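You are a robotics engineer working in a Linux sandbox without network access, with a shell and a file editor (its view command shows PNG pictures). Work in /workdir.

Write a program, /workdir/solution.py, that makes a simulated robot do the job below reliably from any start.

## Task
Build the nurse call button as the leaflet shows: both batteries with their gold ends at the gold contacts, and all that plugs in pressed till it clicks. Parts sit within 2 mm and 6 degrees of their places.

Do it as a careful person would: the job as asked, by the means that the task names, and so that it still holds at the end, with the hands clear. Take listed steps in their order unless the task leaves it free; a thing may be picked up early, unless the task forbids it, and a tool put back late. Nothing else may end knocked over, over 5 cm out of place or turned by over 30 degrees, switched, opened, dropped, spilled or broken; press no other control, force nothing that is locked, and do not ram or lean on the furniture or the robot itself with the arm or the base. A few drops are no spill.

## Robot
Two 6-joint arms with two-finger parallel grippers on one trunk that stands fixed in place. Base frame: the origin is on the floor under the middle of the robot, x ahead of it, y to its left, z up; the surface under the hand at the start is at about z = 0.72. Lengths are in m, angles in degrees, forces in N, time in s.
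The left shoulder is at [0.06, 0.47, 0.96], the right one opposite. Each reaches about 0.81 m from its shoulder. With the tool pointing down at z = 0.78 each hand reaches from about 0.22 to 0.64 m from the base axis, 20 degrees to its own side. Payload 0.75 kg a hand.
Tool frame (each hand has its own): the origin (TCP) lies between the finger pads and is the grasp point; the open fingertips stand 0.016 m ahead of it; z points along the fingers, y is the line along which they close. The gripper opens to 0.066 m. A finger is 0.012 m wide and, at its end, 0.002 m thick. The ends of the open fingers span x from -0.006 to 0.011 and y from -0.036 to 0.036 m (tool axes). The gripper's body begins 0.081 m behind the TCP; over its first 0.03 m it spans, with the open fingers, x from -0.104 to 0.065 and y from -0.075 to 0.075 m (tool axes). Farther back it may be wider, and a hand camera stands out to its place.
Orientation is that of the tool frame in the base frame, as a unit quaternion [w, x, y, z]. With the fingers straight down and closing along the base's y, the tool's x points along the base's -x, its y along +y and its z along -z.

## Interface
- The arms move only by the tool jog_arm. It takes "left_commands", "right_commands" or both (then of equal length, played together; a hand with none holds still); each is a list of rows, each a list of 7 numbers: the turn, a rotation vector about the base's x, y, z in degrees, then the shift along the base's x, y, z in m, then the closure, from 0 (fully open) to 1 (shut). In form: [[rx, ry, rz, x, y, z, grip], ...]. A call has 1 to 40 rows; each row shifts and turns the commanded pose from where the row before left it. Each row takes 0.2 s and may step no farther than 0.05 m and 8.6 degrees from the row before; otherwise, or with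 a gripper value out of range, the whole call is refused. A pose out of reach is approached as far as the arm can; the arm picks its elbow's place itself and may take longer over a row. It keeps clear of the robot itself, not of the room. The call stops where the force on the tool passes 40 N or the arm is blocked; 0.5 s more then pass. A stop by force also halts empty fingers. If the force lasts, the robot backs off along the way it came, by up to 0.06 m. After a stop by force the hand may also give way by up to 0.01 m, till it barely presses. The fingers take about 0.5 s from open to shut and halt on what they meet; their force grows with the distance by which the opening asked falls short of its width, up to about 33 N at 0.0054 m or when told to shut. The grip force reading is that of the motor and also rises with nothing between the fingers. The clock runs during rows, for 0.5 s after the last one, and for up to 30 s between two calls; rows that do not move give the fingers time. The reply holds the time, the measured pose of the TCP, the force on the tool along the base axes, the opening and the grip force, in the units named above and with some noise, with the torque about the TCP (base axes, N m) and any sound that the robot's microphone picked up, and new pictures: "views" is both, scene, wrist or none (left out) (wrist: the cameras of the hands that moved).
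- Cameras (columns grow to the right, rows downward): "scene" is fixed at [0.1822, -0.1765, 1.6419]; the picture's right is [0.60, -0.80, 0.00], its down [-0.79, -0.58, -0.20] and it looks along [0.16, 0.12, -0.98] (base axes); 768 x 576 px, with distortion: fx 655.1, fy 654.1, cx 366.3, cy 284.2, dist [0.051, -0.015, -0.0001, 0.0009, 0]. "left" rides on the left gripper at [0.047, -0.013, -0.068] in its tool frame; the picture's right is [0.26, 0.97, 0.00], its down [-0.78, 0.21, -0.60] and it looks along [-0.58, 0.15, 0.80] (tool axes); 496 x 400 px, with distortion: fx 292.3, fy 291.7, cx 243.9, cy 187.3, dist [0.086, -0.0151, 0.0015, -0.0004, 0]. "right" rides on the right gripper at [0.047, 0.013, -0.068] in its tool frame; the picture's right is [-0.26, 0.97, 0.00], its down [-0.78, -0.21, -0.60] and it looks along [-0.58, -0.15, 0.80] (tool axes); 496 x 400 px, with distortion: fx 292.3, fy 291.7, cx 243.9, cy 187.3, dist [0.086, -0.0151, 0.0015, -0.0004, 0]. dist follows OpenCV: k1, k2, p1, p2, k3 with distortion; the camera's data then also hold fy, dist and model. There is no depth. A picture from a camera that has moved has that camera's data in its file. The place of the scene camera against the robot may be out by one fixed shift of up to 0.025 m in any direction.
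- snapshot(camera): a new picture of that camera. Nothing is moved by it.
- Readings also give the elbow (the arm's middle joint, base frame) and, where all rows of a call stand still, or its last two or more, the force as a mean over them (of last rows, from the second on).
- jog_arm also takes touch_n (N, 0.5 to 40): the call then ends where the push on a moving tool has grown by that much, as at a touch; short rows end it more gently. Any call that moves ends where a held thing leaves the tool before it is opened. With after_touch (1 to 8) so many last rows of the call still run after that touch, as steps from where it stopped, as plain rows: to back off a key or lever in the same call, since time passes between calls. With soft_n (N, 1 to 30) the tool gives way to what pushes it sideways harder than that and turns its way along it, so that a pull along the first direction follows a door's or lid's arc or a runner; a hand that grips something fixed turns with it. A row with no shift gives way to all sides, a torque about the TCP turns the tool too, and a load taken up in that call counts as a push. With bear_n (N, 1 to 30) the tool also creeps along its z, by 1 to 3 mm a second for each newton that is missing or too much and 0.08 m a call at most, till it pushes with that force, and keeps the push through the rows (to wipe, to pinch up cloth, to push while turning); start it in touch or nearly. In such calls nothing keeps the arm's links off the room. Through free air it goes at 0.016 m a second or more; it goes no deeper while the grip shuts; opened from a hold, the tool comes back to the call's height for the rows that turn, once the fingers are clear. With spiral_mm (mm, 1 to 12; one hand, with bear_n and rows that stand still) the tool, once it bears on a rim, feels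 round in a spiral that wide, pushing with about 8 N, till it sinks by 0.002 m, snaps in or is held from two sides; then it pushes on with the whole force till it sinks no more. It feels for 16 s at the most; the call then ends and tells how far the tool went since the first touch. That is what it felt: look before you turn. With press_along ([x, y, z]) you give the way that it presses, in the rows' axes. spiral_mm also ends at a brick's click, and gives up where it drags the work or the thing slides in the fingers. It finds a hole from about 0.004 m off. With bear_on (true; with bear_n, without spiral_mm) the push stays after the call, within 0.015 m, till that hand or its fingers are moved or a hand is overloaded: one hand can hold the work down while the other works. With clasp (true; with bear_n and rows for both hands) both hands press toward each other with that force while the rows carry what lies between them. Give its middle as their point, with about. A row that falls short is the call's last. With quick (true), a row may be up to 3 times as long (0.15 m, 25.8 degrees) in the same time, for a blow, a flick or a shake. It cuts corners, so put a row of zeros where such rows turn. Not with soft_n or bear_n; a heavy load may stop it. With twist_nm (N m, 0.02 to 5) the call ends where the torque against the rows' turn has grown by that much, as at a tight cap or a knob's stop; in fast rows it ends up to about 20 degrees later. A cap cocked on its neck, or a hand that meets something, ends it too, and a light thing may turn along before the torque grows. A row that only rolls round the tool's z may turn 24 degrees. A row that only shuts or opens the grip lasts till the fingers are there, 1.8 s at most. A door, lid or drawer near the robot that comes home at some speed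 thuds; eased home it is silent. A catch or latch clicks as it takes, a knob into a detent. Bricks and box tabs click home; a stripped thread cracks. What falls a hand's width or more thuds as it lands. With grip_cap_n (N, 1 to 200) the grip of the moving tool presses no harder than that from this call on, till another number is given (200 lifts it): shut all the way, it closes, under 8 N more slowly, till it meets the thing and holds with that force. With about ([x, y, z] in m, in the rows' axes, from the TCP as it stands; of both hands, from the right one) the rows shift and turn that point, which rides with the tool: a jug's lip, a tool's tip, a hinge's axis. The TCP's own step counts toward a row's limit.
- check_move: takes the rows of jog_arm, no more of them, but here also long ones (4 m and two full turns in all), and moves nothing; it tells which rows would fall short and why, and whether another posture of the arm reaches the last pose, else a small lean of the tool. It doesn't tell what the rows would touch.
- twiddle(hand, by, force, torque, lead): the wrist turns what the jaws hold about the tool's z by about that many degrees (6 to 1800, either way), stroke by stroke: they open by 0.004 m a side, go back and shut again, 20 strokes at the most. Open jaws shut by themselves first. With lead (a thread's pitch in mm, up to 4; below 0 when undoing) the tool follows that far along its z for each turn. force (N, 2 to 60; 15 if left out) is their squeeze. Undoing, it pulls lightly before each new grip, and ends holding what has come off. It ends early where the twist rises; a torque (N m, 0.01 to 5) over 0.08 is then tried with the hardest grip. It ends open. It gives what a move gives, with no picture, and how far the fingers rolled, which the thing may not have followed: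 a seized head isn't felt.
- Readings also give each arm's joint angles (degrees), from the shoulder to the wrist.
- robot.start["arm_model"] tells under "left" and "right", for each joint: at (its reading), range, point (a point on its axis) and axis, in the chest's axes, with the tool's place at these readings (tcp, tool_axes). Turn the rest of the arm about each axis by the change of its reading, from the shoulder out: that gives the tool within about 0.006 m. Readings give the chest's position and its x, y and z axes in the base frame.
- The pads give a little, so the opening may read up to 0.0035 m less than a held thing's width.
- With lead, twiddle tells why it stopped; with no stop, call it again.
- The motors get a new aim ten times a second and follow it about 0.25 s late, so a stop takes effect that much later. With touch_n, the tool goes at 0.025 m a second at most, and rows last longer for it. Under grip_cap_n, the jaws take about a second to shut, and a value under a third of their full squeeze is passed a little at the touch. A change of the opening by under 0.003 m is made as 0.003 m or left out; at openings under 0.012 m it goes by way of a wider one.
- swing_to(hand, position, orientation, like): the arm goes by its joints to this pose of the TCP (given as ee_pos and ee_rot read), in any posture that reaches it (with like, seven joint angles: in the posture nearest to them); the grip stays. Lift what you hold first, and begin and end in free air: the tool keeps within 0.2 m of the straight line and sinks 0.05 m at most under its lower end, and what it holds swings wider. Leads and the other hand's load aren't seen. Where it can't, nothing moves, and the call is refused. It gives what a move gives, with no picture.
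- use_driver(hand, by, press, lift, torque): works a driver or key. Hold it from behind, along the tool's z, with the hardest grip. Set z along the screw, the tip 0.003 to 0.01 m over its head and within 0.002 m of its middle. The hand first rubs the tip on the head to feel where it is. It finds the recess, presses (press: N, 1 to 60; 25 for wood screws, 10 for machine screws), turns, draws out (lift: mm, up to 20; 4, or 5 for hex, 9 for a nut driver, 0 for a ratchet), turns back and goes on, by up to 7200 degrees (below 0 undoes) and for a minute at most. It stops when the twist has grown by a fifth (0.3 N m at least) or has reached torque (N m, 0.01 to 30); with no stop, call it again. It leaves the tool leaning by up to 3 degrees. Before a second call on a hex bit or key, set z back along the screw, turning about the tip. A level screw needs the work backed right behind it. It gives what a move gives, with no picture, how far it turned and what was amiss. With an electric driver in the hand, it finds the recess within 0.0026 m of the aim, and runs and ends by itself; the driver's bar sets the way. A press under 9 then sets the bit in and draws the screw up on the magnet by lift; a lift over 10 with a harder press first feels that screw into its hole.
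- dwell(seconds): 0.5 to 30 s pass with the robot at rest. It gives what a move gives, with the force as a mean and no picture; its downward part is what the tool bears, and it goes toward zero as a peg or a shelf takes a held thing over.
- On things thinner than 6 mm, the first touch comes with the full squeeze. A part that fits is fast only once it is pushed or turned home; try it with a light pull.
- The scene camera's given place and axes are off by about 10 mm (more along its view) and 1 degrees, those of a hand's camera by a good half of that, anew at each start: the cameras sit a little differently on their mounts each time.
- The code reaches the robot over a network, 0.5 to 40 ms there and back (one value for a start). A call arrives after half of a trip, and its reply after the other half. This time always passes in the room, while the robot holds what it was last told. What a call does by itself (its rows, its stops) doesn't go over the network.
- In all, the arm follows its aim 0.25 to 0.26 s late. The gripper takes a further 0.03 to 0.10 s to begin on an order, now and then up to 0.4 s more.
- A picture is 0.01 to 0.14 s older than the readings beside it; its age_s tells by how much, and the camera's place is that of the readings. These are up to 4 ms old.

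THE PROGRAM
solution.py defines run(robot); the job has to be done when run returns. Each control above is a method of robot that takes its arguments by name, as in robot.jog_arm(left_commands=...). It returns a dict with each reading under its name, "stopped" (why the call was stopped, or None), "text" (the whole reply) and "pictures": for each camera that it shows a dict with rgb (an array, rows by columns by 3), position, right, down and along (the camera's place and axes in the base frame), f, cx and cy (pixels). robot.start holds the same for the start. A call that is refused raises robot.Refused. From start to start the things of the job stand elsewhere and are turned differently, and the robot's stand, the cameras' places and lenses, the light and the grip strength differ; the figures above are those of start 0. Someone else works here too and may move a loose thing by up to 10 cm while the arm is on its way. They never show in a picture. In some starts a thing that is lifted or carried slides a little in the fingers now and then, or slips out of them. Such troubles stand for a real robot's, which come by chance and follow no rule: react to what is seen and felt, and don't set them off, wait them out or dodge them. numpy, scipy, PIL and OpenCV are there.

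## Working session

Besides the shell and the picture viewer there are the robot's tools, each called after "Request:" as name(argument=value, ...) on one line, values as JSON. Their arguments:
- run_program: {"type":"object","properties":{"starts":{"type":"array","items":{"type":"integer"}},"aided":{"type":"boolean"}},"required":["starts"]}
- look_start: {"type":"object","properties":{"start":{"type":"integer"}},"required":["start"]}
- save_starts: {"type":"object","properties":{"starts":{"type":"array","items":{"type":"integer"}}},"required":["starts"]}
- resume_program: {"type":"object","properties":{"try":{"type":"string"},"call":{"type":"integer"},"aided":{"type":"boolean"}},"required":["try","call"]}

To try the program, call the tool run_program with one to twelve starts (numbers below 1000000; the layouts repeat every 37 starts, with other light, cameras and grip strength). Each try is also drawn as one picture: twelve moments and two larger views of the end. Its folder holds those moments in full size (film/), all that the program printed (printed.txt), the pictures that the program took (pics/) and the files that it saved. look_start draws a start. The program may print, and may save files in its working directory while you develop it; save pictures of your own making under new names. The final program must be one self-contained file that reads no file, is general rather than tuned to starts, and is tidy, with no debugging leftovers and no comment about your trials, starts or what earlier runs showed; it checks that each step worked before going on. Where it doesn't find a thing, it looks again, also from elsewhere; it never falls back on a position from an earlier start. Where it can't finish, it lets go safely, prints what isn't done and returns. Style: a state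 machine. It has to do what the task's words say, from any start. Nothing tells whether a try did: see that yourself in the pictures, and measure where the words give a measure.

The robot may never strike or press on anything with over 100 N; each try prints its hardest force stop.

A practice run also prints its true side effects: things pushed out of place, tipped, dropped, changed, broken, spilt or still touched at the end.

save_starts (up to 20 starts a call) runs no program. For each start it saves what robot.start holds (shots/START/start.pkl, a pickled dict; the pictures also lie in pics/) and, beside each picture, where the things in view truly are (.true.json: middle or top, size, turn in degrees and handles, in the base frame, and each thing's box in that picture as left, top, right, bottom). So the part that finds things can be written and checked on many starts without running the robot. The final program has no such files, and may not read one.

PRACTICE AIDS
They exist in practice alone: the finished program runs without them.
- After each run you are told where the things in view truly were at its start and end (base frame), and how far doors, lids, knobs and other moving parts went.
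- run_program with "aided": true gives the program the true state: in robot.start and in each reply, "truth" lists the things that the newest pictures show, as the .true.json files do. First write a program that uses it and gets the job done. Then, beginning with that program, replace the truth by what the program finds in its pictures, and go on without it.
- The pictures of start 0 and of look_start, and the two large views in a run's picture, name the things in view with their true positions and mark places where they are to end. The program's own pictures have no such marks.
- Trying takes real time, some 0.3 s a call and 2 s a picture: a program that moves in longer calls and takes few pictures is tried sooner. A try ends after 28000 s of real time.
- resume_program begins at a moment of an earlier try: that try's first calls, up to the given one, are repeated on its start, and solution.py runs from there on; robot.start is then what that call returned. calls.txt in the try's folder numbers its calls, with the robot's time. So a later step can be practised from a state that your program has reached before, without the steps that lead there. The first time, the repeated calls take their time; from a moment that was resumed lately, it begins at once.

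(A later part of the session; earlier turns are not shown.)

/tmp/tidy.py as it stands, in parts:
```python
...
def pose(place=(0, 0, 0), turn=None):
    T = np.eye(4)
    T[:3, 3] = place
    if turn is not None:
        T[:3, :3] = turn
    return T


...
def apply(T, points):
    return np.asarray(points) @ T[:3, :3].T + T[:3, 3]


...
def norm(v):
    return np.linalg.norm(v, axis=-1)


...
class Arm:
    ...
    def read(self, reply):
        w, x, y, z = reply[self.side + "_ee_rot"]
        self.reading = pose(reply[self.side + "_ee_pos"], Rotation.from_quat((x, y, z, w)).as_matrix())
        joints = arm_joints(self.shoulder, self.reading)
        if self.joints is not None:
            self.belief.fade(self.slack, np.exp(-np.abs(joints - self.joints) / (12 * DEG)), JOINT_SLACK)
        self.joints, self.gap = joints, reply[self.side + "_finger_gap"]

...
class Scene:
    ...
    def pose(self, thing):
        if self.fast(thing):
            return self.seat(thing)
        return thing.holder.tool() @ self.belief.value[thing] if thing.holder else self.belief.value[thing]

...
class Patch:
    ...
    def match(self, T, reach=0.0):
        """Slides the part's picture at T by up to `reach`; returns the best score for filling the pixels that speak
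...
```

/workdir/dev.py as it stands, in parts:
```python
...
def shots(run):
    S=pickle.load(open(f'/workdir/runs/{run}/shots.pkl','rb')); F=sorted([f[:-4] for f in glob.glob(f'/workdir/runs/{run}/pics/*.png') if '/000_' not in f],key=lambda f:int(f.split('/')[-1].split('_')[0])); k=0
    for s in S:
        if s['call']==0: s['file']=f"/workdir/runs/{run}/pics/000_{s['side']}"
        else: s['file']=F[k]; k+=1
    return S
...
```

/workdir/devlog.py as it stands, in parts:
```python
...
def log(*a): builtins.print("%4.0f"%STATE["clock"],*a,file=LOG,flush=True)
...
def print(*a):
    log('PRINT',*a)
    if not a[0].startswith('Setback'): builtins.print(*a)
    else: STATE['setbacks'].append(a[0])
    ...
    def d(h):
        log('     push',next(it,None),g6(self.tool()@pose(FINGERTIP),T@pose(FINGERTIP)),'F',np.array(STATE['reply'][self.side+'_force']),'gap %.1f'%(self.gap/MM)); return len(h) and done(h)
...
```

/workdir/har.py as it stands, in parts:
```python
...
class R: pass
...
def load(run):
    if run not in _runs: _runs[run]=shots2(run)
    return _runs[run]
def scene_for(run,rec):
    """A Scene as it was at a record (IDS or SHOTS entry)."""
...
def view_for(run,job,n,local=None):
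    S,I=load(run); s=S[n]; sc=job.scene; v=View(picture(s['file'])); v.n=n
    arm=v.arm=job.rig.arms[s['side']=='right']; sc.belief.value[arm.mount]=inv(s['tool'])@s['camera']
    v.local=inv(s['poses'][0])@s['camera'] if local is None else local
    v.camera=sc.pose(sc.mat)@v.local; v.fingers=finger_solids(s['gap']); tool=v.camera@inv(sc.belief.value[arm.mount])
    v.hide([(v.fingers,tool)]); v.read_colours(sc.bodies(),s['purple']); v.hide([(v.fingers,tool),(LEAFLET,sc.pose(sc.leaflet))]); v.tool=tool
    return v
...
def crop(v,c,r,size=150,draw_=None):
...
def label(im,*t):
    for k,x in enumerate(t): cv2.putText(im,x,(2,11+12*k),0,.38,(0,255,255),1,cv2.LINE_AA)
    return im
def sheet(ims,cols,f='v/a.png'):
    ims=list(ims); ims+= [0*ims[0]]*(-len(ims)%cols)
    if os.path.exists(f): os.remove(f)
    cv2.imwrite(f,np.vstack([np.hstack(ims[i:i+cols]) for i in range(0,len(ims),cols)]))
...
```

```bash
cd /workdir && awk '($1>=300 && $1<=512) || ($1>=951 && $1<=1100)' runs/049_start254/log.txt | grep -vE "work board|back ok|  id[0-9]" | cut -c1-150
```

```text
 303    v20 circuit board ok 291/352 s0.8 [-0.2 -0.3  0. ] [ 0.3 -0.7  0. ]
 305    v21 circuit board ok 236/273 s0.7 [-0.2 -0.1  0.2] [ 0.1  0.  -0.2]
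 307    settle [ 1.8 -2.3 -0.6] -> [ 0.4 -0.5  0.9] [-0.5  0.5 -0.3] 2
 314    settle [ 2.2  1.1 -0.6] -> [ 0.6  0.4 -0.7] [-0.   0.5 -0.1] 5
 318 - deliver circuit board left #63 cpu 188 U[-189.7   36.    39.4] tilt 1 yaw -0 | err [0.3 0.  0.4] tilt 0 yaw 2  [-2.5  0.   1.4] [-0.2 -0.2 -0. 
 318    v22 circuit board ok 166/179 s3.1 [ 0.1 -0.1 -0.3] [0.1 0.3 1.7]
 318    plan held>36 cost 1.3 0.5s
 318 - approach circuit board left #64 cpu 188   [-2.7  0.2  1.6] [ 0.5 -0.4 -1.5]
 322    v23 circuit board ok 143/180 s1.0 [-0.1 -0.1 -0.3] [-0.1 -0.   0.2]
 324    v24 circuit board ok 146/178 s0.9 [ 0.1 -0.1 -0.2] [-0.   0.   0.3]
 324 - insert circuit board left #68 cpu 189   [-2.9  0.4  2.1] [ 0.8 -0.3 -1.8]
 332    settle [-0.7 -3.5  0.5] -> [ 0.3  0.2 -0.1] [ 0.9  0.3 -0.3] 7
 336      push 3 [-1.1  0.6 -0.1] [ 0.1 -0.1  0.1] F [-6.9  6.   3.9] gap 5.5
 337      push 6 [-0.9  0.5 -0.4] [ 0.2 -0.3 -0.2] F [-4.8  4.3  6.2] gap 5.5
 339      push None [-0.9  0.8 -0.4] [ 0.6 -0.4 -0.6] F [ 0.6 -1.1  0.7] gap 5.5
 339    v25 circuit board ok 169/176 s1.3 [0.1 0.1 0.6] [-0.2  0.1  0.3]
 344 - check circuit board left #84 cpu 189   
 345    v26 circuit board ok 330/338 s0.8 [-0.3 -0.2  0.7] [ 0.1 -0.5  0. ]
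 345 - decide circuit board left #86 cpu 190 U[-28.8  -0.3  14.7] tilt 0 yaw 0 | err [-0.8 -0.3  0.7] tilt 0 yaw 0 [0.4 0.7 0.5 0. ] 
 345 == next_part circuit board left #86 cpu 190   
 345 - examine buzzer left #86 cpu 190   
 348    v27 buzzer ok 35/46 s1.0 [0.1 0.  0.8] [-0.1  0.1 -0. ]
 348 - decide buzzer left #88 cpu 195 U[-161.   -56.1    7. ] tilt 0 yaw 89 | err [-1.  -1.1  1. ] tilt 0 yaw -172 [133.4 -11.7   0.8  -0. ] 
 348 - plan buzzer left #88 cpu 195   
 348    plan lw16:27>27 cost 7.9 0.4s
 348 - pick buzzer left #88 cpu 195   
 366    v28 back BAD 8/8 s0.3 [-0.1 -0.1 -0. ] [-0.  0.  0.]
 366    v28 buzzer ok 46/46 s1.1 [ 0.5 -0.   0.7] [-0.2 -0.5  0. ]
 368    v29 buzzer ok 44/56 s0.3 [ 0.1 -0.   0.2] [-0. -0. -0.]
 373    settle [ 1.8  0.7 -2.2] -> [ 0.4 -1.2  0.5] [ 0.2 -0.2 -0.2] 4
 378    settle [1.6 0.1 1. ] -> [0.2 0.3 0.1] [ 0.6 -0.1 -0.4] 3
 382 - deliver buzzer left #103 cpu 196 U[-161.   -56.2   36. ] tilt 1 yaw -46 | err [-1.  -1.2 -0. ] tilt 0 yaw -172  [ 0.1 -0.   0.7] [ 0.2  0.4 -0.
 382    v30 buzzer ok 30/37 s1.9 [ 0.1 -1.1  0.9] [ 0.1 -0.5  0. ]
 382    plan held>26 cost 7.7 0.4s
 382 - approach buzzer left #104 cpu 196   [ 0.4 -0.1  0.1] [ 0.3  1.  -0.2]
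 388    v31 circuit board ok 198/228 s1.4 [-0.1  0.2 -0.5] [ 0.1 -0.1  0. ]
 388    v31 buzzer ok 36/37 s0.4 [-0.1 -0.  -0.2] [ 0. -0.  0.]
 390    v32 circuit board ok 222/243 s1.1 [-0.1 -0.2 -0.3] [ 0. -0. -0.]
 390    v32 buzzer ok 33/36 s0.4 [0.  0.  0.1] [0.2 0.1 0. ]
 390 - insert buzzer left #108 cpu 197   [ 0.2 -0.   0.2] [ 0.4  0.9 -0.1]
 397    settle [ 1.7  0.4 -3.6] -> [ 0.3  0.1 -1. ] [ 0.1 -0.  -0. ] 6
 403      push 4 [ 0.7 -0.3  7.2] [-0.3 -0.3 -0.1] F [-0.9  1.   4. ] gap 14.7
 404      push 8 [-0.1  0.3  6.6] [-0.1 -0.2 -0.1] F [-4.2  4.5  5.5] gap 14.7
 405      push 12 [-0.8  1.3  5.8] [0.3 0.4 0.1] F [-2.5  3.8  8. ] gap 14.7
 407      push 16 [-1.1  1.4  3.2] [0.2 0.4 0.2] F [11.3 -9.3 11.6] gap 14.7
 408    #123 None snap []
 408      push 19 [-1.3  1.4  1.2] [0.1 0.6 0.4] F [ 7.7 -6.3 15.5] gap 14.7
 409      push None [-1.2  1.7  1.6] [-0.   0.6  0.3] F [ 2.9 -2.4  0.9] gap 14.7
 414 - check buzzer left #126 cpu 197   
 415    v33 circuit board ok 299/319 s1.3 [ 0.1  1.1 -0.1] [ 0.1  0.  -0.2]
 415    v33 buzzer ok 49/50 s1.7 [-1.   0.3 -0.2] [-0.6  0.1  0.1]
 415 - decide buzzer left #128 cpu 197 U[-40.8  -1.2  17.8] tilt 1 yaw -0 | err [-0.8 -1.2 -1.2] tilt 7 yaw 113 [ 0.9 -0.2  0.6 -0. ] 
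 415 == next_part buzzer left #128 cpu 197   
 415 - examine lamp left #128 cpu 197   
 417    v34 circuit board ok 114/142 s0.9 [ 0.  -0.2  0.1] [-0.1 -0.2  0. ]
 417    v34 lamp ok 40/49 s0.4 [-0.   0.   0.1] [ 0.   0.3 -0. ]
 417 - decide lamp left #130 cpu 199 U[-109.5   12.7    7.3] tilt 1 yaw 89 | err [-0.5 -0.3  0.3] tilt 0 yaw -115 [ 46.9 -11.9   1.5   0. ] 
 417 - plan lamp left #130 cpu 199   
 417    plan lw13:26>27 cost 7.6 0.6s
 417 - pick lamp left #130 cpu 200   
 421    v35 circuit board ok 115/158 s1.7 [ 0.1 -0.1  0.5] [-0.2 -0.1  0. ]
 421    v35 lamp ok 36/48 s0.5 [-0.2  0.1  0.3] [-0.   0.1  0. ]
 422    v36 circuit board ok 59/87 s4.1 [0.8 0.  0.8] [ 0.2 -0.1 -0.3]
 422    v36 lamp ok 50/62 s0.9 [-0.5  0.4  0.1] [ 0.1  0.2 -0.1]
 425    settle [ 2.1 -1.  -0.2] -> [ 0.5 -0.6  0.6] [ 0.3  0.1 -0.1] 2
 432    settle [ 1.8 -0.5  1.8] -> [ 0.4  0.6 -0.2] [1.  0.5 0.1] 5
 436 - deliver lamp left #144 cpu 200 U[-109.     9.9   34.7] tilt 2 yaw -106 | err [ 0.  -0.1  0.7] tilt 0 yaw -116  [0.5 0.  1. ] [ 0.3 -0.7  0. ]
 436    v37 circuit board ok 103/137 s2.3 [0.2 0.1 0.8] [ 0.1 -0.1 -0.1]
 436    v37 lamp ok 19/20 s1.0 [ 0.1 -0.1 -1.2] [-0.3 -0.2  0.1]
 436    plan held>28 cost 4.5 0.2s
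 436 - approach lamp left #145 cpu 201   [0.1 0.1 1.9] [ 0.1 -0.5 -0.1]
 439    v38 circuit board ok 202/212 s1.6 [-0.3 -0.  -0.2] [ 0.1  0.1 -0. ]
 439    v38 lamp ok 19/20 s0.5 [-0.1  0.1  0.3] [-0.3 -0.1  0. ]
 441    v39 circuit board ok 245/259 s1.9 [-0.3 -0.3 -0.1] [-0.1  0.1  0.1]
 441    v39 lamp ok 20/20 s1.4 [-0.1  0.3  1.3] [-0.1 -0.1  0. ]
 441 - insert lamp left #149 cpu 201   [ 0.5 -0.1  0.5] [-0.  -0.2 -0.3]
 449    settle [ 3.1 -0.6 -3.6] -> [ 0.8 -0.1  0.8] [0.2 0.2 0.1] 7
 454      push 4 [ 0.8 -1.1  5.6] [-0.5 -0.7 -0.5] F [-0.8  0.6  4.6] gap 11.8
 454      push 8 [ 0.5 -1.   5.4] [-0.6 -0.6 -0.4] F [ 2.2 -1.9  1.5] gap 11.8
 459    settle [-0.5  1.   2.6] -> [ 0.2 -0.2  0.8] [0.4 0.4 0.3] 4
 464      push 4 [ 0.6 -0.6  6.2] [-0.8 -0.8 -0. ] F [-2.2  4.2  4.4] gap 11.8
 465      push 8 [-1.5  1.   5.3] [0.  0.5 0.3] F [-3.9  3.7  5. ] gap 11.8
 466      push 12 [-1.9  0.8  4.7] [ 0.5  0.5 -0.1] F [-2.6  2.9  9.2] gap 11.8
 468      push 16 [-1.9  0.8  2.6] [ 0.3  0.5 -0. ] F [ 5.8 -4.8 11.4] gap 11.8
 469      push 19 [-1.8  0.8  2.2] [0.3 0.5 0.2] F [ 2.8 -1.8 17.7] gap 11.8
 472      push None [-2.   1.   2.4] [-0.   0.8  0.3] F [ 7.4 -6.7  1.2] gap 11.8
 472    v40 circuit board ok 204/227 s0.7 [-0.4 -0.3  0.1] [-0.1  0.   0.2]
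 472    v40 lamp ok 19/20 s0.7 [-0.3  0.1  0.2] [ 0.2 -0.  -0. ]
 477 - check lamp left #178 cpu 202   
 478    v41 circuit board ok 256/280 s2.7 [ 0.6  0.2 -0. ] [ 0.1 -0.  -0.4]
 478    v41 lamp ok 46/57 s3.9 [-0.   2.   3.6] [4.6 1.5 0.1]
 478 - inspect lamp left #180 cpu 202   
 480    v42 circuit board ok 263/279 s1.1 [-0.   0.1 -0.1] [ 0.   0.1 -0.2]
 480    v42 lamp ok 56/62 s3.3 [-1.2  0.8 -0.3] [-0.1  7.3  0.1]
 480 - decide lamp left #182 cpu 202 U[-64.9  -0.2  25.3] tilt 7 yaw -0 | err [-0.9 -1.2  2.3] tilt 1 yaw -129 [1.3 5.7 7.3 0. ] 
 480 - press lamp left #182 cpu 202   
 491    v43 circuit board ok 126/159 s1.1 [ 0.2 -0.1 -0.2] [ 0.  -0.  -0.1]
 497    settle [  0.7  -1.9 -10.3] -> [ 0.  -0.1  0.4] [-0.2 -0.2 -0.2] 5
 500      push 5 [-1.2  2.   3.9] [1.1 0.4 0.1] F [-10.5   8.8   3. ] gap 3.8
 501      push 10 [ 2.2 -1.1  2.9] [ 0.3 -0.9 -0.7] F [0.9 0.3 6.6] gap 4.0
 502      push 15 [ 1.4 -0.4  2.3] [ 0.5 -0.9 -0.9] F [ 1.4 -0.2 11.7] gap 4.2
 504    #195 None snap []
 504      push 19 [-0.6  2.4 -2.2] [ 1.3 -0.1 -0.8] F [ 1.3 -0.3 15.7] gap 4.6
 505      push 23 [-0.7  2.7 -1.8] [ 1.4 -0.  -0.9] F [-1.8  1.2  3.4] gap 4.8
 506    #197 stopped in row 3 (left hand): the held thing left the tool; the commanded pose is now the measured one None []
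 506 PRINT Setback: the left arm was stopped.
 506 - recover lamp left #197 cpu 203   
 508 == next_part lamp left #198 cpu 203   
 508 - inspect lamp left #198 cpu 203   
 512    v44 circuit board ok 124/136 s0.7 [ 0.3 -0.   0.2] [-0.   0.1 -0.1]
 512    v44 lamp ok 42/54 s0.9 [0.2 0.3 0.6] [ 0.4  0.  -0. ]
 512 - decide lamp left #202 cpu 204 U[-64.4   0.4  20.3] tilt 1 yaw -0 | err [-0.4 -0.6  1.3] tilt 0 yaw -135 [0.3 0.6 0.4 0. ] 
 512 == next_part lamp left #202 cpu 204   
 512 - search radio left #202 cpu 204   
 951    v94 circuit board ok 172/185 s0.4 [ 0.  -0.2  0.3] [-0.4 -0.1 -0.1]
 951 - decide circuit board right #451 cpu 274 U[-28.9   0.   14.3] tilt 0 yaw -0 | err [-0.9  0.   0.3] tilt 0 yaw 0 [ 0.1  0.3  0.4 -0.1] 
 951 == next_part circuit board right #451 cpu 274   
 951 - inspect buzzer right #451 cpu 274   
 954    v95 circuit board ok 179/196 s0.3 [ 0.1 -0.  -0.1] [ 0.   0.1 -0. ]
 954    v95 buzzer BAD 14/34 s2.8 [-1.  -1.  -0.7] [ 1.4 -2.   0.1]
 969    v96 circuit board ok 149/196 s0.8 [ 0.1 -0.2  0. ] [ 0.2 -0.1  0. ]
 969    v96 buzzer BAD 16/46 s3.5 [-0.4  1.7 -2.1] [-1.8 -0.2 -0. ]
 984    v97 circuit board ok 154/190 s0.6 [0.1 0.1 0. ] [-0.  -0.2  0. ]
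 984    v97 buzzer BAD 27/57 s1.2 [-0.1 -0.5 -0.5] [ 0.9 -0.4  0. ]
 984 PRINT Setback: the buzzer does not show in its place.
 984 - recover buzzer right #459 cpu 277   
 984 == next_part buzzer right #459 cpu 277   
 984 - inspect circuit board right #459 cpu 277   
 987    v98 circuit board ok 164/191 s0.6 [ 0.  -0.3  0.6] [-0.6 -0.  -0.1]
 987 - decide circuit board right #461 cpu 277 U[-28.8   0.   14.6] tilt 1 yaw -0 | err [-0.8  0.   0.6] tilt 0 yaw 0 [ 0.2  0.6  0.6 -0.1] 
 987 == next_part circuit board right #461 cpu 277   
 987 - inspect buzzer right #461 cpu 277   
 990    v99 circuit board ok 160/184 s0.5 [ 0.1 -0.  -0.1] [ 0.2 -0.1  0. ]
 990    v99 buzzer BAD 13/42 s2.9 [-0.5 -1.4 -0.8] [ 2.4 -1.2  0.2]
1007    v100 circuit board ok 152/192 s0.4 [ 0.1 -0.1 -0.1] [ 0.1 -0.   0. ]
1007    v100 buzzer BAD 17/68 s0.8 [ 0.2  0.3 -0.2] [-0.5 -0.9  0. ]
1022    v101 circuit board ok 157/199 s0.6 [0.1 0.1 0. ] [-0.1 -0.1  0. ]
1022    v101 buzzer ok 30/56 s1.2 [-0.2 -0.4 -0.6] [ 1.1 -0.3  0. ]
1022 - decide buzzer right #469 cpu 280 U[-39.3  -0.1  17.7] tilt 1 yaw 0 | err [ 9.7  6.9 -2.3] tilt 90 yaw 107 [ 0.4 -0.5  1.   0. ] 
1022 - press buzzer right #469 cpu 280   
1038    v102 circuit board ok 119/127 s1.0 [ 0.1  0.  -0.1] [0.3 0.1 0. ]
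1043    settle [  1.9  -1.8 -10.1] -> [-0.5  0.6 -1.8] [0.8 0.7 0.1] 4
1048      push 5 [-0.3 -0.9 -0. ] [-0.3 -0.3 -0.1] F [ 2.3 -2.6  3.5] gap 8.8
1049      push 10 [-2.9 -1.3 -1.4] [ 0.5 -0.3 -1.1] F [-7.1  4.5  9.2] gap 9.2
1050      push 15 [-3.5 -1.1 -2.6] [ 1.4 -0.6 -1.2] F [-4.8  3.7 14.2] gap 9.9
1052      push 19 [-3.7 -1.7 -3.6] [ 1.3 -0.4 -1.3] F [-2.1  0.5 17.3] gap 9.7
1053      push 23 [-3.5 -2.  -3.7] [ 0.9 -0.6 -1.3] F [ 4.5 -3.5 21.8] gap 9.7
1055      push 26 [-3.5 -1.8 -3.9] [ 1.2 -0.6 -1.2] F [ 2.2 -3.  24.9] gap 9.5
1058    #487 stopped in row 3 (left hand): the held thing left the tool; the commanded pose is now the measured one None []
1058 PRINT Setback: the left arm was stopped.
1058 - recover buzzer left #487 cpu 280   
1060 == next_part buzzer left #488 cpu 280   
1060 - inspect buzzer left #488 cpu 280   
1064    v103 circuit board ok 181/209 s1.6 [-0.1  0.7  0.2] [ 0.1 -0.2 -0.4]
1064    v103 buzzer BAD 20/50 s2.9 [-0.1  1.5 -1.1] [-2.2  0.4 -0.1]
1066    v104 circuit board ok 168/199 s1.6 [ 0.3 -0.   0.4] [ 0.  -0.1 -0.1]
1066    v104 buzzer BAD 19/47 s3.1 [ 0.1  1.6 -1. ] [-2.2  0.4  0. ]
1069    v105 circuit board ok 198/225 s1.3 [ 0.1  0.2 -0.2] [ 0.1  0.2 -0.2]
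1069    v105 buzzer ok 25/41 s5.1 [-1.5 -2.  -2.6] [ 2.6 -1.8  0.1]
1069 - decide buzzer left #496 cpu 283 U[-38.1  -1.5  15.7] tilt 3 yaw -0 | err [11.9  7.5 -4.3] tilt 90 yaw 102 [ 2.3 -2.5  3.1  0. ] 
1069 - press buzzer left #496 cpu 283   
1073    v106 circuit board ok 118/121 s1.4 [ 0.1  0.3 -0. ] [ 0.2  0.  -0.1]
1074    settle [ 2.2 -2.4 -7.4] -> [ 0.1 -0.2 -0.2] [-0.2  0.7 -0.2] 1
1079      push 5 [-1.  -1.4  1.3] [-0.3 -0.5  0.1] F [-4.3  2.2  5.4] gap 7.1
1080      push 10 [-4.6 -2.2 -0.1] [ 0.8  0.1 -0.9] F [-6.6  4.   8.1] gap 7.1
1082      push 15 [-4.3 -3.8 -0.6] [ 1.3 -0.4 -1.3] F [-4.   2.3 12.9] gap 7.1
1083      push 19 [-4.5 -4.7 -1.3] [ 1.2 -0.7 -1.9] F [ 3.8 -5.3 15.8] gap 7.1
1084      push 23 [-4.5 -5.  -1.6] [ 1.1 -0.8 -1.9] F [ 5.2 -4.9 19.1] gap 7.1
1086      push 26 [-4.5 -5.  -1.8] [ 1.2 -0.9 -1.9] F [-2.   0.6 24.7] gap 7.1
1088      push None [-4.9 -5.7 -0.9] [ 1.6 -1.3 -2.1] F [ 5.1 -3.5  2. ] gap 7.3
1090 - check buzzer left #511 cpu 283   
1091    v107 circuit board ok 218/240 s0.8 [-0.6  0.3 -0. ] [0.1 0.1 0. ]
1091    v107 buzzer BAD 16/48 s2.1 [-0.2  1.2 -0.3] [-1.5 -0.3 -0. ]
1091 - inspect buzzer left #513 cpu 283   
1093    v108 circuit board ok 168/190 s1.1 [ 0.  -0.1  0.3] [ 0.  -0.1  0. ]
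1093    v108 buzzer BAD 20/41 s3.2 [ 0.   1.7 -1.1] [-2.1 -0.1  0.2]
1095    v109 circuit board ok 153/180 s1.0 [-0.2 -0.1  0.1] [-0. -0. -0.]
1095    v109 buzzer ok 20/37 s3.4 [-0.   1.8 -1.3] [-2.1 -0.1  0.1]
1098    v110 circuit board ok 203/233 s0.7 [ 0.1  0.1 -0.1] [-0.   0.1 -0. ]
1098    v110 buzzer BAD 8/40 s2.5 [-0.  -0.6 -1.6] [ 0.1 -0.2  0.2]
1098 - decide buzzer left #519 cpu 286 U[-42.1   0.   17.1] tilt 2 yaw -0 | err [ 8.9  8.  -2.9] tilt 90 yaw 94 [ 1.6 -1.2  2.1 -0. ] 
1098 == next_part buzzer left #519 cpu 286   
1098 - inspect lamp left #519 cpu 286   
```

```bash
cd /workdir && cat t77.py; python - <<'E'
import pickle,dev
S,I=pickle.load(open('runs/049_start254/shots.pkl','rb'))
last=None
for n,s in enumerate(S):
    T=s['truth']
    if 'buzzer' in T and 'circuit board' in T:
        r=(T['buzzer'][0]['centre'],T['buzzer'][0].get('tilt'),T['circuit board'][0]['centre'],T['circuit board'][0].get('tilt'),T['lamp'][0]['centre'])
        if r!=last: print(n,s['call'],r)
        last=r
E
```

```text
from har import *
run='048_start221'; S,I=load(run); ims=[]
for n in map(int,sys.argv[1:]):
    s=S[n]; job,sc=scene_for(run,s); v=view_for(run,job,n); c=apply(sc.pose(sc.back),np.array([-.018,0,.018]))
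    ims.append(label(crop(v,c,.05,300),'v%d call %d'%(n,s['call'])))
    print(n,s['call'],{k:(s['truth'][k][0]['centre'],s['truth'][k][0]['tilt']) for k in ('circuit board','buzzer','lamp','radio','switch')})
sheet(ims,4)
2 8 ([0.504, 0.126, 0.735], 0, [0.595, 0.15, 0.741], 0, [0.572, 0.075, 0.736])
22 64 ([0.504, 0.126, 0.735], 0, [0.596, 0.155, 0.768], 0, [0.572, 0.075, 0.736])
23 66 ([0.504, 0.126, 0.735], 0, [0.555, -0.005, 0.773], 1, [0.572, 0.075, 0.736])
24 68 ([0.504, 0.126, 0.735], 0, [0.561, -0.002, 0.751], 0, [0.572, 0.075, 0.736])
25 82 ([0.504, 0.126, 0.735], 0, [0.559, -0.005, 0.743], 0, [0.572, 0.075, 0.736])
26 86 ([0.504, 0.126, 0.735], 0, [0.559, -0.006, 0.743], 0, [0.572, 0.075, 0.736])
30 104 ([0.504, 0.126, 0.765], 0, [0.559, -0.006, 0.743], 0, [0.572, 0.075, 0.736])
31 106 ([0.557, 0.011, 0.775], 2, [0.559, -0.006, 0.743], 0, [0.572, 0.075, 0.736])
32 108 ([0.557, 0.005, 0.757], 1, [0.559, -0.006, 0.743], 0, [0.572, 0.075, 0.736])
33 128 ([0.559, 0.006, 0.748], 7, [0.559, -0.005, 0.743], 0, [0.572, 0.075, 0.736])
37 145 ([0.559, 0.006, 0.748], 7, [0.559, -0.005, 0.743], 0, [0.569, 0.075, 0.763])
38 147 ([0.559, 0.006, 0.748], 7, [0.559, -0.005, 0.743], 0, [0.557, 0.029, 0.782])
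39 149 ([0.559, 0.006, 0.748], 7, [0.559, -0.005, 0.743], 0, [0.556, 0.03, 0.759])
40 176 ([0.559, 0.006, 0.751], 0, [0.559, -0.005, 0.743], 0, [0.558, 0.031, 0.75])
41 180 ([0.559, 0.006, 0.751], 0, [0.559, -0.005, 0.743], 0, [0.56, 0.03, 0.752])
44 202 ([0.559, 0.006, 0.751], 0, [0.559, -0.005, 0.743], 0, [0.56, 0.03, 0.748])
62 273 ([0.559, 0.005, 0.751], 2, [0.559, -0.006, 0.743], 0, [0.559, 0.029, 0.748])
74 347 ([0.553, 0.015, 0.749], 90, [0.56, -0.005, 0.743], 0, [0.56, 0.03, 0.748])
81 390 ([0.554, 0.015, 0.749], 90, [0.561, -0.006, 0.743], 0, [0.561, 0.029, 0.748])
82 394 ([0.554, 0.015, 0.749], 90, [0.56, -0.006, 0.743], 0, [0.56, 0.029, 0.748])
84 408 ([0.554, 0.015, 0.749], 90, [0.561, -0.006, 0.743], 0, [0.561, 0.029, 0.748])
93 449 ([0.553, 0.015, 0.749], 90, [0.56, -0.006, 0.743], 0, [0.56, 0.029, 0.748])
103 492 ([0.551, 0.016, 0.749], 90, [0.56, -0.005, 0.743], 0, [0.56, 0.03, 0.748])
107 513 ([0.551, 0.017, 0.749], 90, [0.559, -0.005, 0.743], 0, [0.56, 0.03, 0.748])
113 536 ([0.552, 0.015, 0.749], 90, [0.561, -0.007, 0.743], 0, [0.561, 0.028, 0.748])
116 561 ([0.552, 0.016, 0.749], 90, [0.561, -0.006, 0.743], 0, [0.561, 0.029, 0.748])
128 619 ([0.551, 0.016, 0.749], 90, [0.56, -0.006, 0.743], 0, [0.56, 0.029, 0.748])
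130 637 ([0.552, 0.016, 0.749], 90, [0.561, -0.006, 0.743], 0, [0.561, 0.029, 0.748])
142 701 ([0.551, 0.016, 0.749], 90, [0.56, -0.006, 0.743], 0, [0.56, 0.029, 0.748])
143 703 ([0.551, 0.016, 0.749], 90, [0.56, -0.005, 0.743], 0, [0.56, 0.03, 0.748])
147 720 ([0.552, 0.016, 0.749], 90, [0.56, -0.006, 0.743], 0, [0.56, 0.029, 0.748])
148 724 ([0.552, 0.016, 0.749], 90, [0.561, -0.006, 0.743], 0, [0.561, 0.029, 0.748])
153 753 ([0.552, 0.016, 0.749], 90, [0.561, -0.007, 0.743], 0, [0.561, 0.028, 0.748])
162 788 ([0.552, 0.016, 0.749], 90, [0.561, -0.006, 0.743], 0, [0.56, 0.029, 0.748])
183 895 ([0.551, 0.016, 0.749], 90, [0.56, -0.006, 0.743], 0, [0.56, 0.029, 0.748])
197 979 ([0.552, 0.017, 0.749], 90, [0.561, -0.006, 0.743], 0, [0.56, 0.029, 0.748])
```

```bash
cd /workdir && export OMP_NUM_THREADS=1; cat > t84.py <<'E'
import glob,re,collections,pickle,numpy as np,dev
NOM={'buzzer':((-40,0),747),'lamp':((-64,0),748),'radio':((11.5,-5),747),'switch':((-12,0),748),'battery':(None,745),'lens':((-64.3,0),764),'key':((-12,0),764),'cover':((0,0),748)}
rows=collections.defaultdict(list)
for f in sorted(glob.glob('runs/04[5689]*/log.txt')+glob.glob('runs/043*/log.txt')):
    try: S,I=pickle.load(open(f.replace('log.txt','shots.pkl'),'rb'))
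    except Exception: continue
    st=None
    for l in open(f):
        m=re.match(r' *\d+ (-|==) (\w+) (circuit board|work board|\w+) ',l)
        if m: st=(m[2],m[3]); k=0; continue
        m=re.match(r' *\d+ +v(\d+) (\w+) (ok|BAD) (\d+)/(\d+) s([\d.]+)',l)
        if m and st and st[0] in('inspect','check') and m[2]==st[1] and m[2] in NOM:
            T=S[int(m[1])]['truth']
            if m[2] not in T or 'back' not in T: continue
            b=T['back'][0]; a=np.radians(b['yaw']); R=np.array([[np.cos(a),np.sin(a)],[-np.sin(a),np.cos(a)]])
            t=T[m[2]][0]; u=R@(np.array(t['centre'][:2])-b['centre'][:2])*1000; z=t['centre'][2]*1000-NOM[m[2]][1]
            if m[2]=='battery': kind='?'
            else: kind='off' if np.linalg.norm(u-NOM[m[2]][0])>4 or t['tilt']>25 else 'home' if z<1.5 and t['tilt']<5 else 'high'
            rows[m[2],st[0],kind].append((int(m[4])/int(m[5]),float(m[6]),f[5:-8],int(m[1]),int(m[5])))
for k in sorted(rows):
    v=sorted(rows[k]); s=np.array([x[0] for x in v])
    print(k,len(v),'pct',np.round(np.percentile(s,[0,2,5,10,25,50,100]),2), 'surprise max %.1f'%max(x[1] for x in v))
print([ (x[2],x[3],round(x[0],2),x[4]) for k in rows if k[2]=='home' and k[0] in('buzzer','lamp','radio','switch') for x in rows[k] if x[0]<0.62])
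E
python t84.py
cat > t77.py <<'E'
from har import *
run=sys.argv[1]; S,I=load(run); ims=[]
for n in map(int,sys.argv[2:]):
    s=S[n]; job,sc=scene_for(run,s); v=view_for(run,job,n); c=apply(sc.pose(sc.back),np.array([-.04,0,.018]))
    ims.append(label(crop(v,c,.04,300),'v%d call %d'%(n,s['call'])))
sheet(ims,4)
E
python t77.py 049_start254 33 40 44 74 95 96 97 101; cat har.py | tail -30
```

```text
('battery', 'check', '?') 141 pct [0.52 0.56 0.62 0.65 0.73 0.78 0.91] surprise max 3.3
('battery', 'inspect', '?') 131 pct [0.43 0.49 0.57 0.66 0.71 0.8  0.93] surprise max 3.5
('buzzer', 'check', 'high') 4 pct [0.92 0.92 0.93 0.93 0.95 0.97 1.  ] surprise max 3.5
('buzzer', 'check', 'home') 59 pct [0.77 0.81 0.82 0.84 0.88 0.94 1.  ] surprise max 3.0
('buzzer', 'check', 'off') 1 pct [0.33 0.33 0.33 0.33 0.33 0.33 0.33] surprise max 2.1
('buzzer', 'inspect', 'high') 2 pct [0.57 0.58 0.59 0.61 0.67 0.77 0.96] surprise max 2.8
('buzzer', 'inspect', 'home') 53 pct [0.8  0.81 0.82 0.86 0.88 0.92 1.  ] surprise max 2.6
('buzzer', 'inspect', 'off') 21 pct [0.15 0.15 0.16 0.16 0.19 0.31 0.61] surprise max 6.4
('cover', 'check', 'high') 2 pct [0.97 0.97 0.97 0.97 0.97 0.97 0.97] surprise max 2.7
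('cover', 'check', 'home') 71 pct [0.86 0.87 0.87 0.91 0.93 0.97 1.  ] surprise max 5.6
('cover', 'check', 'off') 1 pct [0.92 0.92 0.92 0.92 0.92 0.92 0.92] surprise max 2.8
('cover', 'inspect', 'home') 1 pct [0.99 0.99 0.99 0.99 0.99 0.99 0.99] surprise max 1.5
('key', 'check', 'home') 55 pct [0.79 0.8  0.8  0.81 0.83 0.89 1.  ] surprise max 1.6
('key', 'check', 'off') 29 pct [0.72 0.74 0.76 0.77 0.83 0.92 1.  ] surprise max 10.8
('key', 'inspect', 'off') 20 pct [0.59 0.64 0.71 0.84 0.96 0.98 1.  ] surprise max 11.0
('lamp', 'check', 'high') 9 pct [0.81 0.82 0.83 0.86 0.87 0.91 0.96] surprise max 3.9
('lamp', 'check', 'home') 58 pct [0.47 0.6  0.62 0.65 0.71 0.77 0.96] surprise max 5.1
('lamp', 'check', 'off') 2 pct [0.48 0.48 0.49 0.49 0.51 0.54 0.61] surprise max 6.6
('lamp', 'inspect', 'high') 3 pct [0.9  0.9  0.91 0.91 0.92 0.94 0.96] surprise max 3.3
('lamp', 'inspect', 'home') 61 pct [0.6  0.63 0.67 0.73 0.81 0.91 0.98] surprise max 4.8
('lamp', 'inspect', 'off') 11 pct [0.26 0.28 0.3  0.33 0.45 0.53 0.79] surprise max 5.6
('lens', 'check', 'home') 75 pct [0.7  0.81 0.83 0.86 0.9  0.94 1.  ] surprise max 3.5
('lens', 'check', 'off') 4 pct [0.67 0.68 0.68 0.69 0.71 0.74 0.81] surprise max 3.4
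('lens', 'inspect', 'home') 25 pct [0.66 0.71 0.79 0.85 0.86 0.88 1.  ] surprise max 4.6
('lens', 'inspect', 'off') 7 pct [0.51 0.51 0.52 0.52 0.55 0.69 0.81] surprise max 3.1
('radio', 'check', 'high') 13 pct [0.95 0.96 0.97 0.98 1.   1.   1.  ] surprise max 2.9
('radio', 'check', 'home') 77 pct [0.77 0.8  0.81 0.82 0.91 0.98 1.  ] surprise max 4.1
('radio', 'inspect', 'high') 2 pct [0.92 0.92 0.92 0.93 0.94 0.96 1.  ] surprise max 1.3
('radio', 'inspect', 'home') 59 pct [0.79 0.81 0.85 0.89 0.96 1.   1.  ] surprise max 2.5
('radio', 'inspect', 'off') 3 pct [0.88 0.88 0.88 0.88 0.88 0.88 0.9 ] surprise max 2.8
('switch', 'check', 'high') 8 pct [0.76 0.76 0.77 0.79 0.81 0.83 1.  ] surprise max 4.0
('switch', 'check', 'home') 50 pct [0.79 0.8  0.8  0.81 0.85 0.92 1.  ] surprise max 4.2
('switch', 'check', 'off') 1 pct [0.41 0.41 0.41 0.41 0.41 0.41 0.41] surprise max 3.7
('switch', 'inspect', 'high') 2 pct [0.98 0.98 0.98 0.98 0.99 0.99 1.  ] surprise max 4.6
('switch', 'inspect', 'home') 59 pct [0.79 0.86 0.9  0.93 0.97 1.   1.  ] surprise max 4.3
('switch', 'inspect', 'off') 3 pct [0.22 0.23 0.23 0.23 0.24 0.25 0.45] surprise max 4.2
[('045_start1004', 39, 0.62, 55), ('045_start118', 47, 0.6, 55), ('046_start160', 59, 0.6, 47), ('048_start200', 38, 0.47, 70), ('048_start212', 112, 0.6, 55)]
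    for i in rec['seated']: sc.things[i].seated=True
    return job,sc
def view_for(run,job,n,local=None):
    S,I=load(run); s=S[n]; sc=job.scene; v=View(picture(s['file'])); v.n=n
    arm=v.arm=job.rig.arms[s['side']=='right']; sc.belief.value[arm.mount]=inv(s['tool'])@s['camera']
    v.local=inv(s['poses'][0])@s['camera'] if local is None else local
    v.camera=sc.pose(sc.mat)@v.local; v.fingers=finger_solids(s['gap']); tool=v.camera@inv(sc.belief.value[arm.mount])
    v.hide([(v.fingers,tool)]); v.read_colours(sc.bodies(),s['purple']); v.hide([(v.fingers,tool),(LEAFLET,sc.pose(sc.leaflet))]); v.tool=tool
    return v
def true_place(rec,sc,name):
    b=rec['truth']['back'][0]; U=pose((*b['centre'][:2],.729),rot_z(b['yaw']*DEG))
    return [(apply(sc.pose(sc.back)@inv(U),t['centre']),t['tilt'],t['yaw']-b['yaw']) for t in rec['truth'].get(name,[])]
def crop(v,c,r,size=150,draw_=None):
    px=v.project(c); w=max(int(r*v.focal[0]/norm(c-v.camera[:3,3])),8); s=size/(2*w)
    M=np.array([[s,0,size/2-s*px[0]],[0,s,size/2-s*px[1]]]); im=cv2.warpAffine(v.rgb[...,::-1],M,(size,size),flags=cv2.INTER_CUBIC)
    im=(255*(im/np.percentile(v.rgb,99.5)).clip(0,1)**.7).astype(np.uint8).copy()
    if draw_:
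        e=Edges(v,[draw_[0]],draw_[1],3)
        if len(e.points):
            o,g=e.search(v,2)
            for p,ok in zip(e.pixels,(abs(o)<1.2)&(g>.15)): q=M@np.r_[p,1]; cv2.circle(im,(int(q[0]*16),int(q[1]*16)),12,(0,255,0) if ok else (0,0,255),-1,cv2.LINE_AA,4)
    return im
def label(im,*t):
    for k,x in enumerate(t): cv2.putText(im,x,(2,11+12*k),0,.38,(0,255,255),1,cv2.LINE_AA)
    return im
def sheet(ims,cols,f='v/a.png'):
    ims=list(ims); ims+= [0*ims[0]]*(-len(ims)%cols)
    if os.path.exists(f): os.remove(f)
    cv2.imwrite(f,np.vstack([np.hstack(ims[i:i+cols]) for i in range(0,len(ims),cols)]))
RUNS=sorted(r for r in os.listdir('runs') if r>='012')
```

View /workdir/v/a.png

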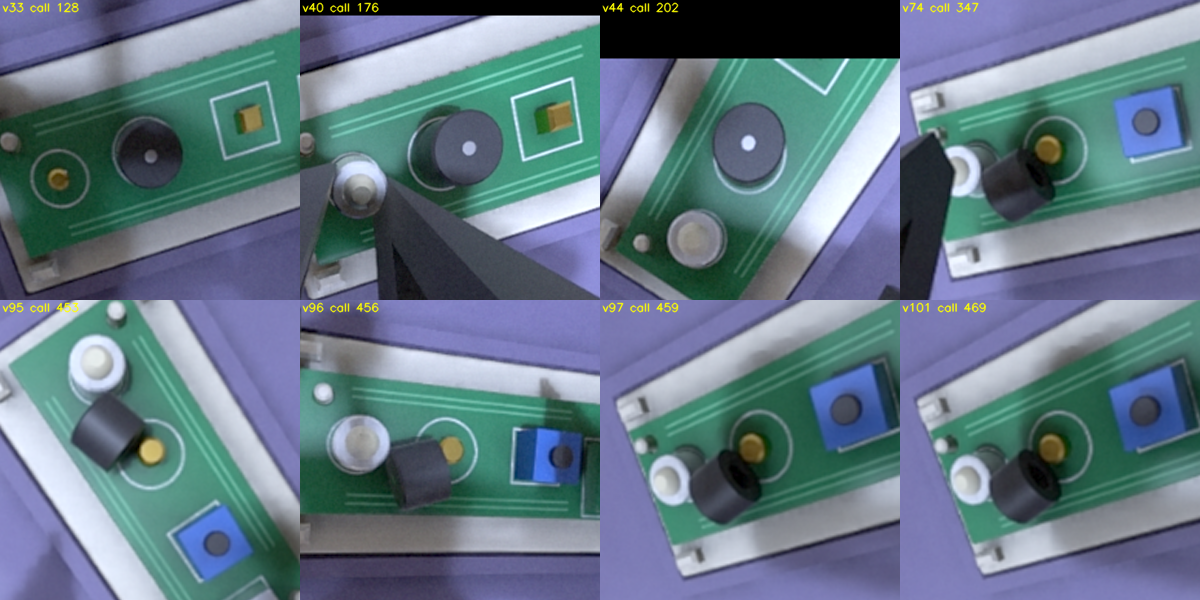

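```bash
cd /workdir && export OMP_NUM_THREADS=1; cat > t85.py <<'E'
import pickle,re,sys,numpy as np,dev
for run in sys.argv[1:]:
    S,I=pickle.load(open(f'runs/{run}/shots.pkl','rb')); L=open(f'runs/{run}/log.txt').read()
    ev=[(int(m[3]),m[1][0]+':'+m[2][:3]) for m in re.finditer(r'- (insert|press|straighten) (\w+)(?: board)? \w+ #(\d+)',L) if m[2] in('radio','switch','cover')]
    out=[]; last=None
    for s in S:
        T=s['truth']
        if 'radio' not in T or 'back' not in T or 'switch' not in T: continue
        z=[int(round((T[k][0]['yaw']-T['back'][0]['yaw']+45)%90-45)) if i in s['seated'] else None for k,i in(('radio',6),('switch',7))]
        if z!=last and z[0] is not None: out.append((s['call'],str(z).replace(' ','').replace('None','-'))); last=z
    print(run,' '.join(t for _,t in sorted(ev+out)))
E
python t85.py $(ls runs | grep -E "^04[89]"); sed -i 's/^print(\[ (x.*/print([(k,x[2],x[3],round(x[0],2),x[1]) for k in rows if k[2]=="off" and k[0] in("buzzer","lamp","radio","switch") for x in rows[k] if x[0]>0.58])/' t84.py; python t84.py | tail -1; awk '$1>=690 && $1<=790' runs/049_start254/log.txt | grep -E "push|- |snap" | cut -c1-130
```

```text
048_start188 i:rad [2,-] i:swi [-5,-] [-5,1] [-4,1] s:rad [0,-] [0,1] i:cov
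048_start192 i:rad p:rad [2,-] i:swi [4,-] [4,1] [4,-] [4,1] i:cov [3,1] p:cov [4,1]
048_start196 i:rad [-1,-] i:swi [-4,-] [-4,1] [-4,2] s:rad [0,-] [0,2] i:cov [-1,1] p:cov
048_start200 i:rad [-1,-] i:swi [6,-] [6,0] [5,-1] [5,0] s:rad [0,-] [0,0] i:cov [0,-1]
048_start205 i:rad [0,-] i:swi [0,-1] [0,-] [0,-1] i:cov
048_start210 i:rad i:rad i:rad i:rad [-1,-] i:swi [4,-] [4,1] [4,0] [4,1] s:rad [0,-] [0,0] i:cov
048_start211 i:rad [-1,-] i:swi [4,-] [4,1] [3,1] [4,1] s:rad [1,-] [1,1] i:cov
048_start212 i:rad [0,-] i:swi [0,0] [1,0] [0,0] [0,-] [0,0] i:cov [1,0] p:cov [0,0]
048_start217 i:rad [-1,-] [-5,-] i:swi [-4,-] [-4,1] s:rad [0,-] [0,2] i:cov [1,2] p:cov [0,2]
048_start218 i:rad i:rad i:rad i:rad [-1,-] i:swi [-1,0] [-1,-1] [-1,-] [-1,-1] i:cov [-1,0]
048_start219 i:rad [-2,-] i:swi [-5,-] [-5,0] s:rad [-1,-] [-1,0] i:cov p:cov [-1,-1] [-1,0]
048_start221 i:rad [-1,-] i:swi [3,-] i:swi [6,-] i:swi [4,-] i:swi [5,-] i:swi [4,-] i:swi [-1,-] i:swi [-3,-] [-30,-] [-29,-] [-31,-] [-17,-] [33,-] [-30,-] i:swi [-31,-] [2,-] [4,-] i:swi [-7,-] [15,-] [-7,-] [19,-] i:swi [-4,-] [-5,-] [-3,-] i:swi [-2,-] i:swi [0,-] i:swi i:swi [0,0] [0,-] [0,0] i:cov i:cov i:cov [0,-] [0,0] i:cov i:cov i:cov i:cov i:cov [0,-] [0,0] i:cov i:cov i:cov i:cov i:cov i:cov
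049_start221 i:rad [-1,-] i:swi [-3,-] [-3,0] p:rad s:rad [0,-] [0,0] i:cov
049_start225 i:rad [2,-] i:swi [-1,-] [-1,1] [-1,0] p:rad [-1,-] [-1,0] i:cov
049_start229 i:rad p:rad [2,-] i:swi [5,-] [5,1] [4,1] p:rad [3,-] [3,1] i:cov p:cov
049_start249 i:rad [-2,-] i:swi [-1,-] [-1,1] [-1,0] [-1,1] [-1,0] [-1,1] p:rad [-1,-] [-1,1] i:cov p:cov [-2,0] [-1,1] [-2,0]
049_start254 i:rad [-2,-] i:swi [-2,-2] p:rad [-2,-] [-2,-2] i:cov [-1,-1] p:cov [-1,-2] [-1,-1] [-1,-2] [-1,-1]
049_start255 i:rad [0,-] i:swi [0,0] p:rad [0,-] [0,0] i:cov i:cov
049_start256 i:rad [-1,-] i:swi [-5,-] [-5,1] [-4,1] p:rad [-4,-] [-4,1] i:cov [-3,1]
049_start258 i:rad [-1,-] i:swi [-1,-1] p:rad [-1,-] [-1,-1] i:cov p:cov
[(('lamp', 'check', 'off'), '048_start210', 48, 0.61, 6.6), (('lamp', 'inspect', 'off'), '045_start145', 50, 0.58, 5.6), (('lamp', 'inspect', 'off'), '048_start210', 50, 0.6, 5.4), (('lamp', 'inspect', 'off'), '048_start221', 232, 0.79, 4.7), (('lamp', 'inspect', 'off'), '048_start221', 281, 0.65, 4.7), (('buzzer', 'inspect', 'off'), '049_start254', 105, 0.61, 5.1), (('radio', 'inspect', 'off'), '048_start221', 198, 0.88, 2.1), (('radio', 'inspect', 'off'), '048_start221', 233, 0.9, 2.5), (('radio', 'inspect', 'off'), '048_start221', 282, 0.88, 2.8)]
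 695 - deliver switch left #286 cpu 246 U[-190.   -49.4   38.7] tilt 1 yaw 90 | err [-1.  -1.4 -0.3] tilt 0 yaw 0  [-0.8  0.   0. 
 695 - set_down switch left #287 cpu 248   [-0.8  0.1 -0.6] [ 0.1  0.1 -0.2]
 704      push 2 [ 0.3 -0.2  1.3] [ 0.2  0.1 -0.2] F [-0.3  1.4  6.5] gap 13.2
 707      push None [ 0.6 -0.6  1.4] [ 0.   0.  -0.2] F [ 0.6 -1.9  0.7] gap 13.2
 712 - examine switch left #297 cpu 248   
 716 - decide switch left #299 cpu 251 U[-135.3 -119.2    7. ] tilt 2 yaw 149 | err [ 0.7 -1.2  0. ] tilt 0 yaw -31 [170.8 -12.6  
 716 - plan switch left #299 cpu 251   
 716 - pick switch right #299 cpu 252   
 751 - deliver switch right #315 cpu 252 U[-135.9 -118.3   36. ] tilt 3 yaw -33 | err [ 1.1 -1.3 -1. ] tilt 3 yaw -34  [0.3 0.  0.
 751 - approach switch right #316 cpu 254   [ 0.6 -0.3  0.3] [-0.7 -0.8  0.3]
 757 - insert switch right #320 cpu 254   [ 1.2 -0.1 -0.8] [ 0.2 -1.6  0. ]
 774      push 4 [1.2 0.9 4.9] [ 0.1 -0.4  0.1] F [-2.  -2.1  3. ] gap 13.4
 775      push 8 [1.1 0.9 4.9] [ 0.7  0.1 -0.3] F [-1.7 -3.2  3.1] gap 13.4
 780      push 4 [0.7 0.8 5.3] [ 0.2  0.  -0.8] F [ 0.2 -0.5  5.4] gap 13.4
 782      push 8 [1.3 0.8 3.1] [ 0.9  0.5 -0.7] F [1.8 2.3 7.6] gap 13.4
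 783    #342 None snap []
 783      push 12 [1.2 0.4 0.3] [ 1.9  1.1 -0.9] F [-1.  -2.1 10.9] gap 13.4
 784      push 16 [0.8 0.5 0.2] [ 2.1  1.4 -1.2] F [-1.1 -0.4  2.1] gap 13.4
 788 - check switch right #345 cpu 255   
 790 - decide switch right #347 cpu 255 U[-12.9   0.   18.9] tilt 6 yaw -1 | err [-0.9  0.  -0.1] tilt 3 yaw -92 [ 0.8 -0.3  5.4 -
 790 - examine battery right #347 cpu 255   
```

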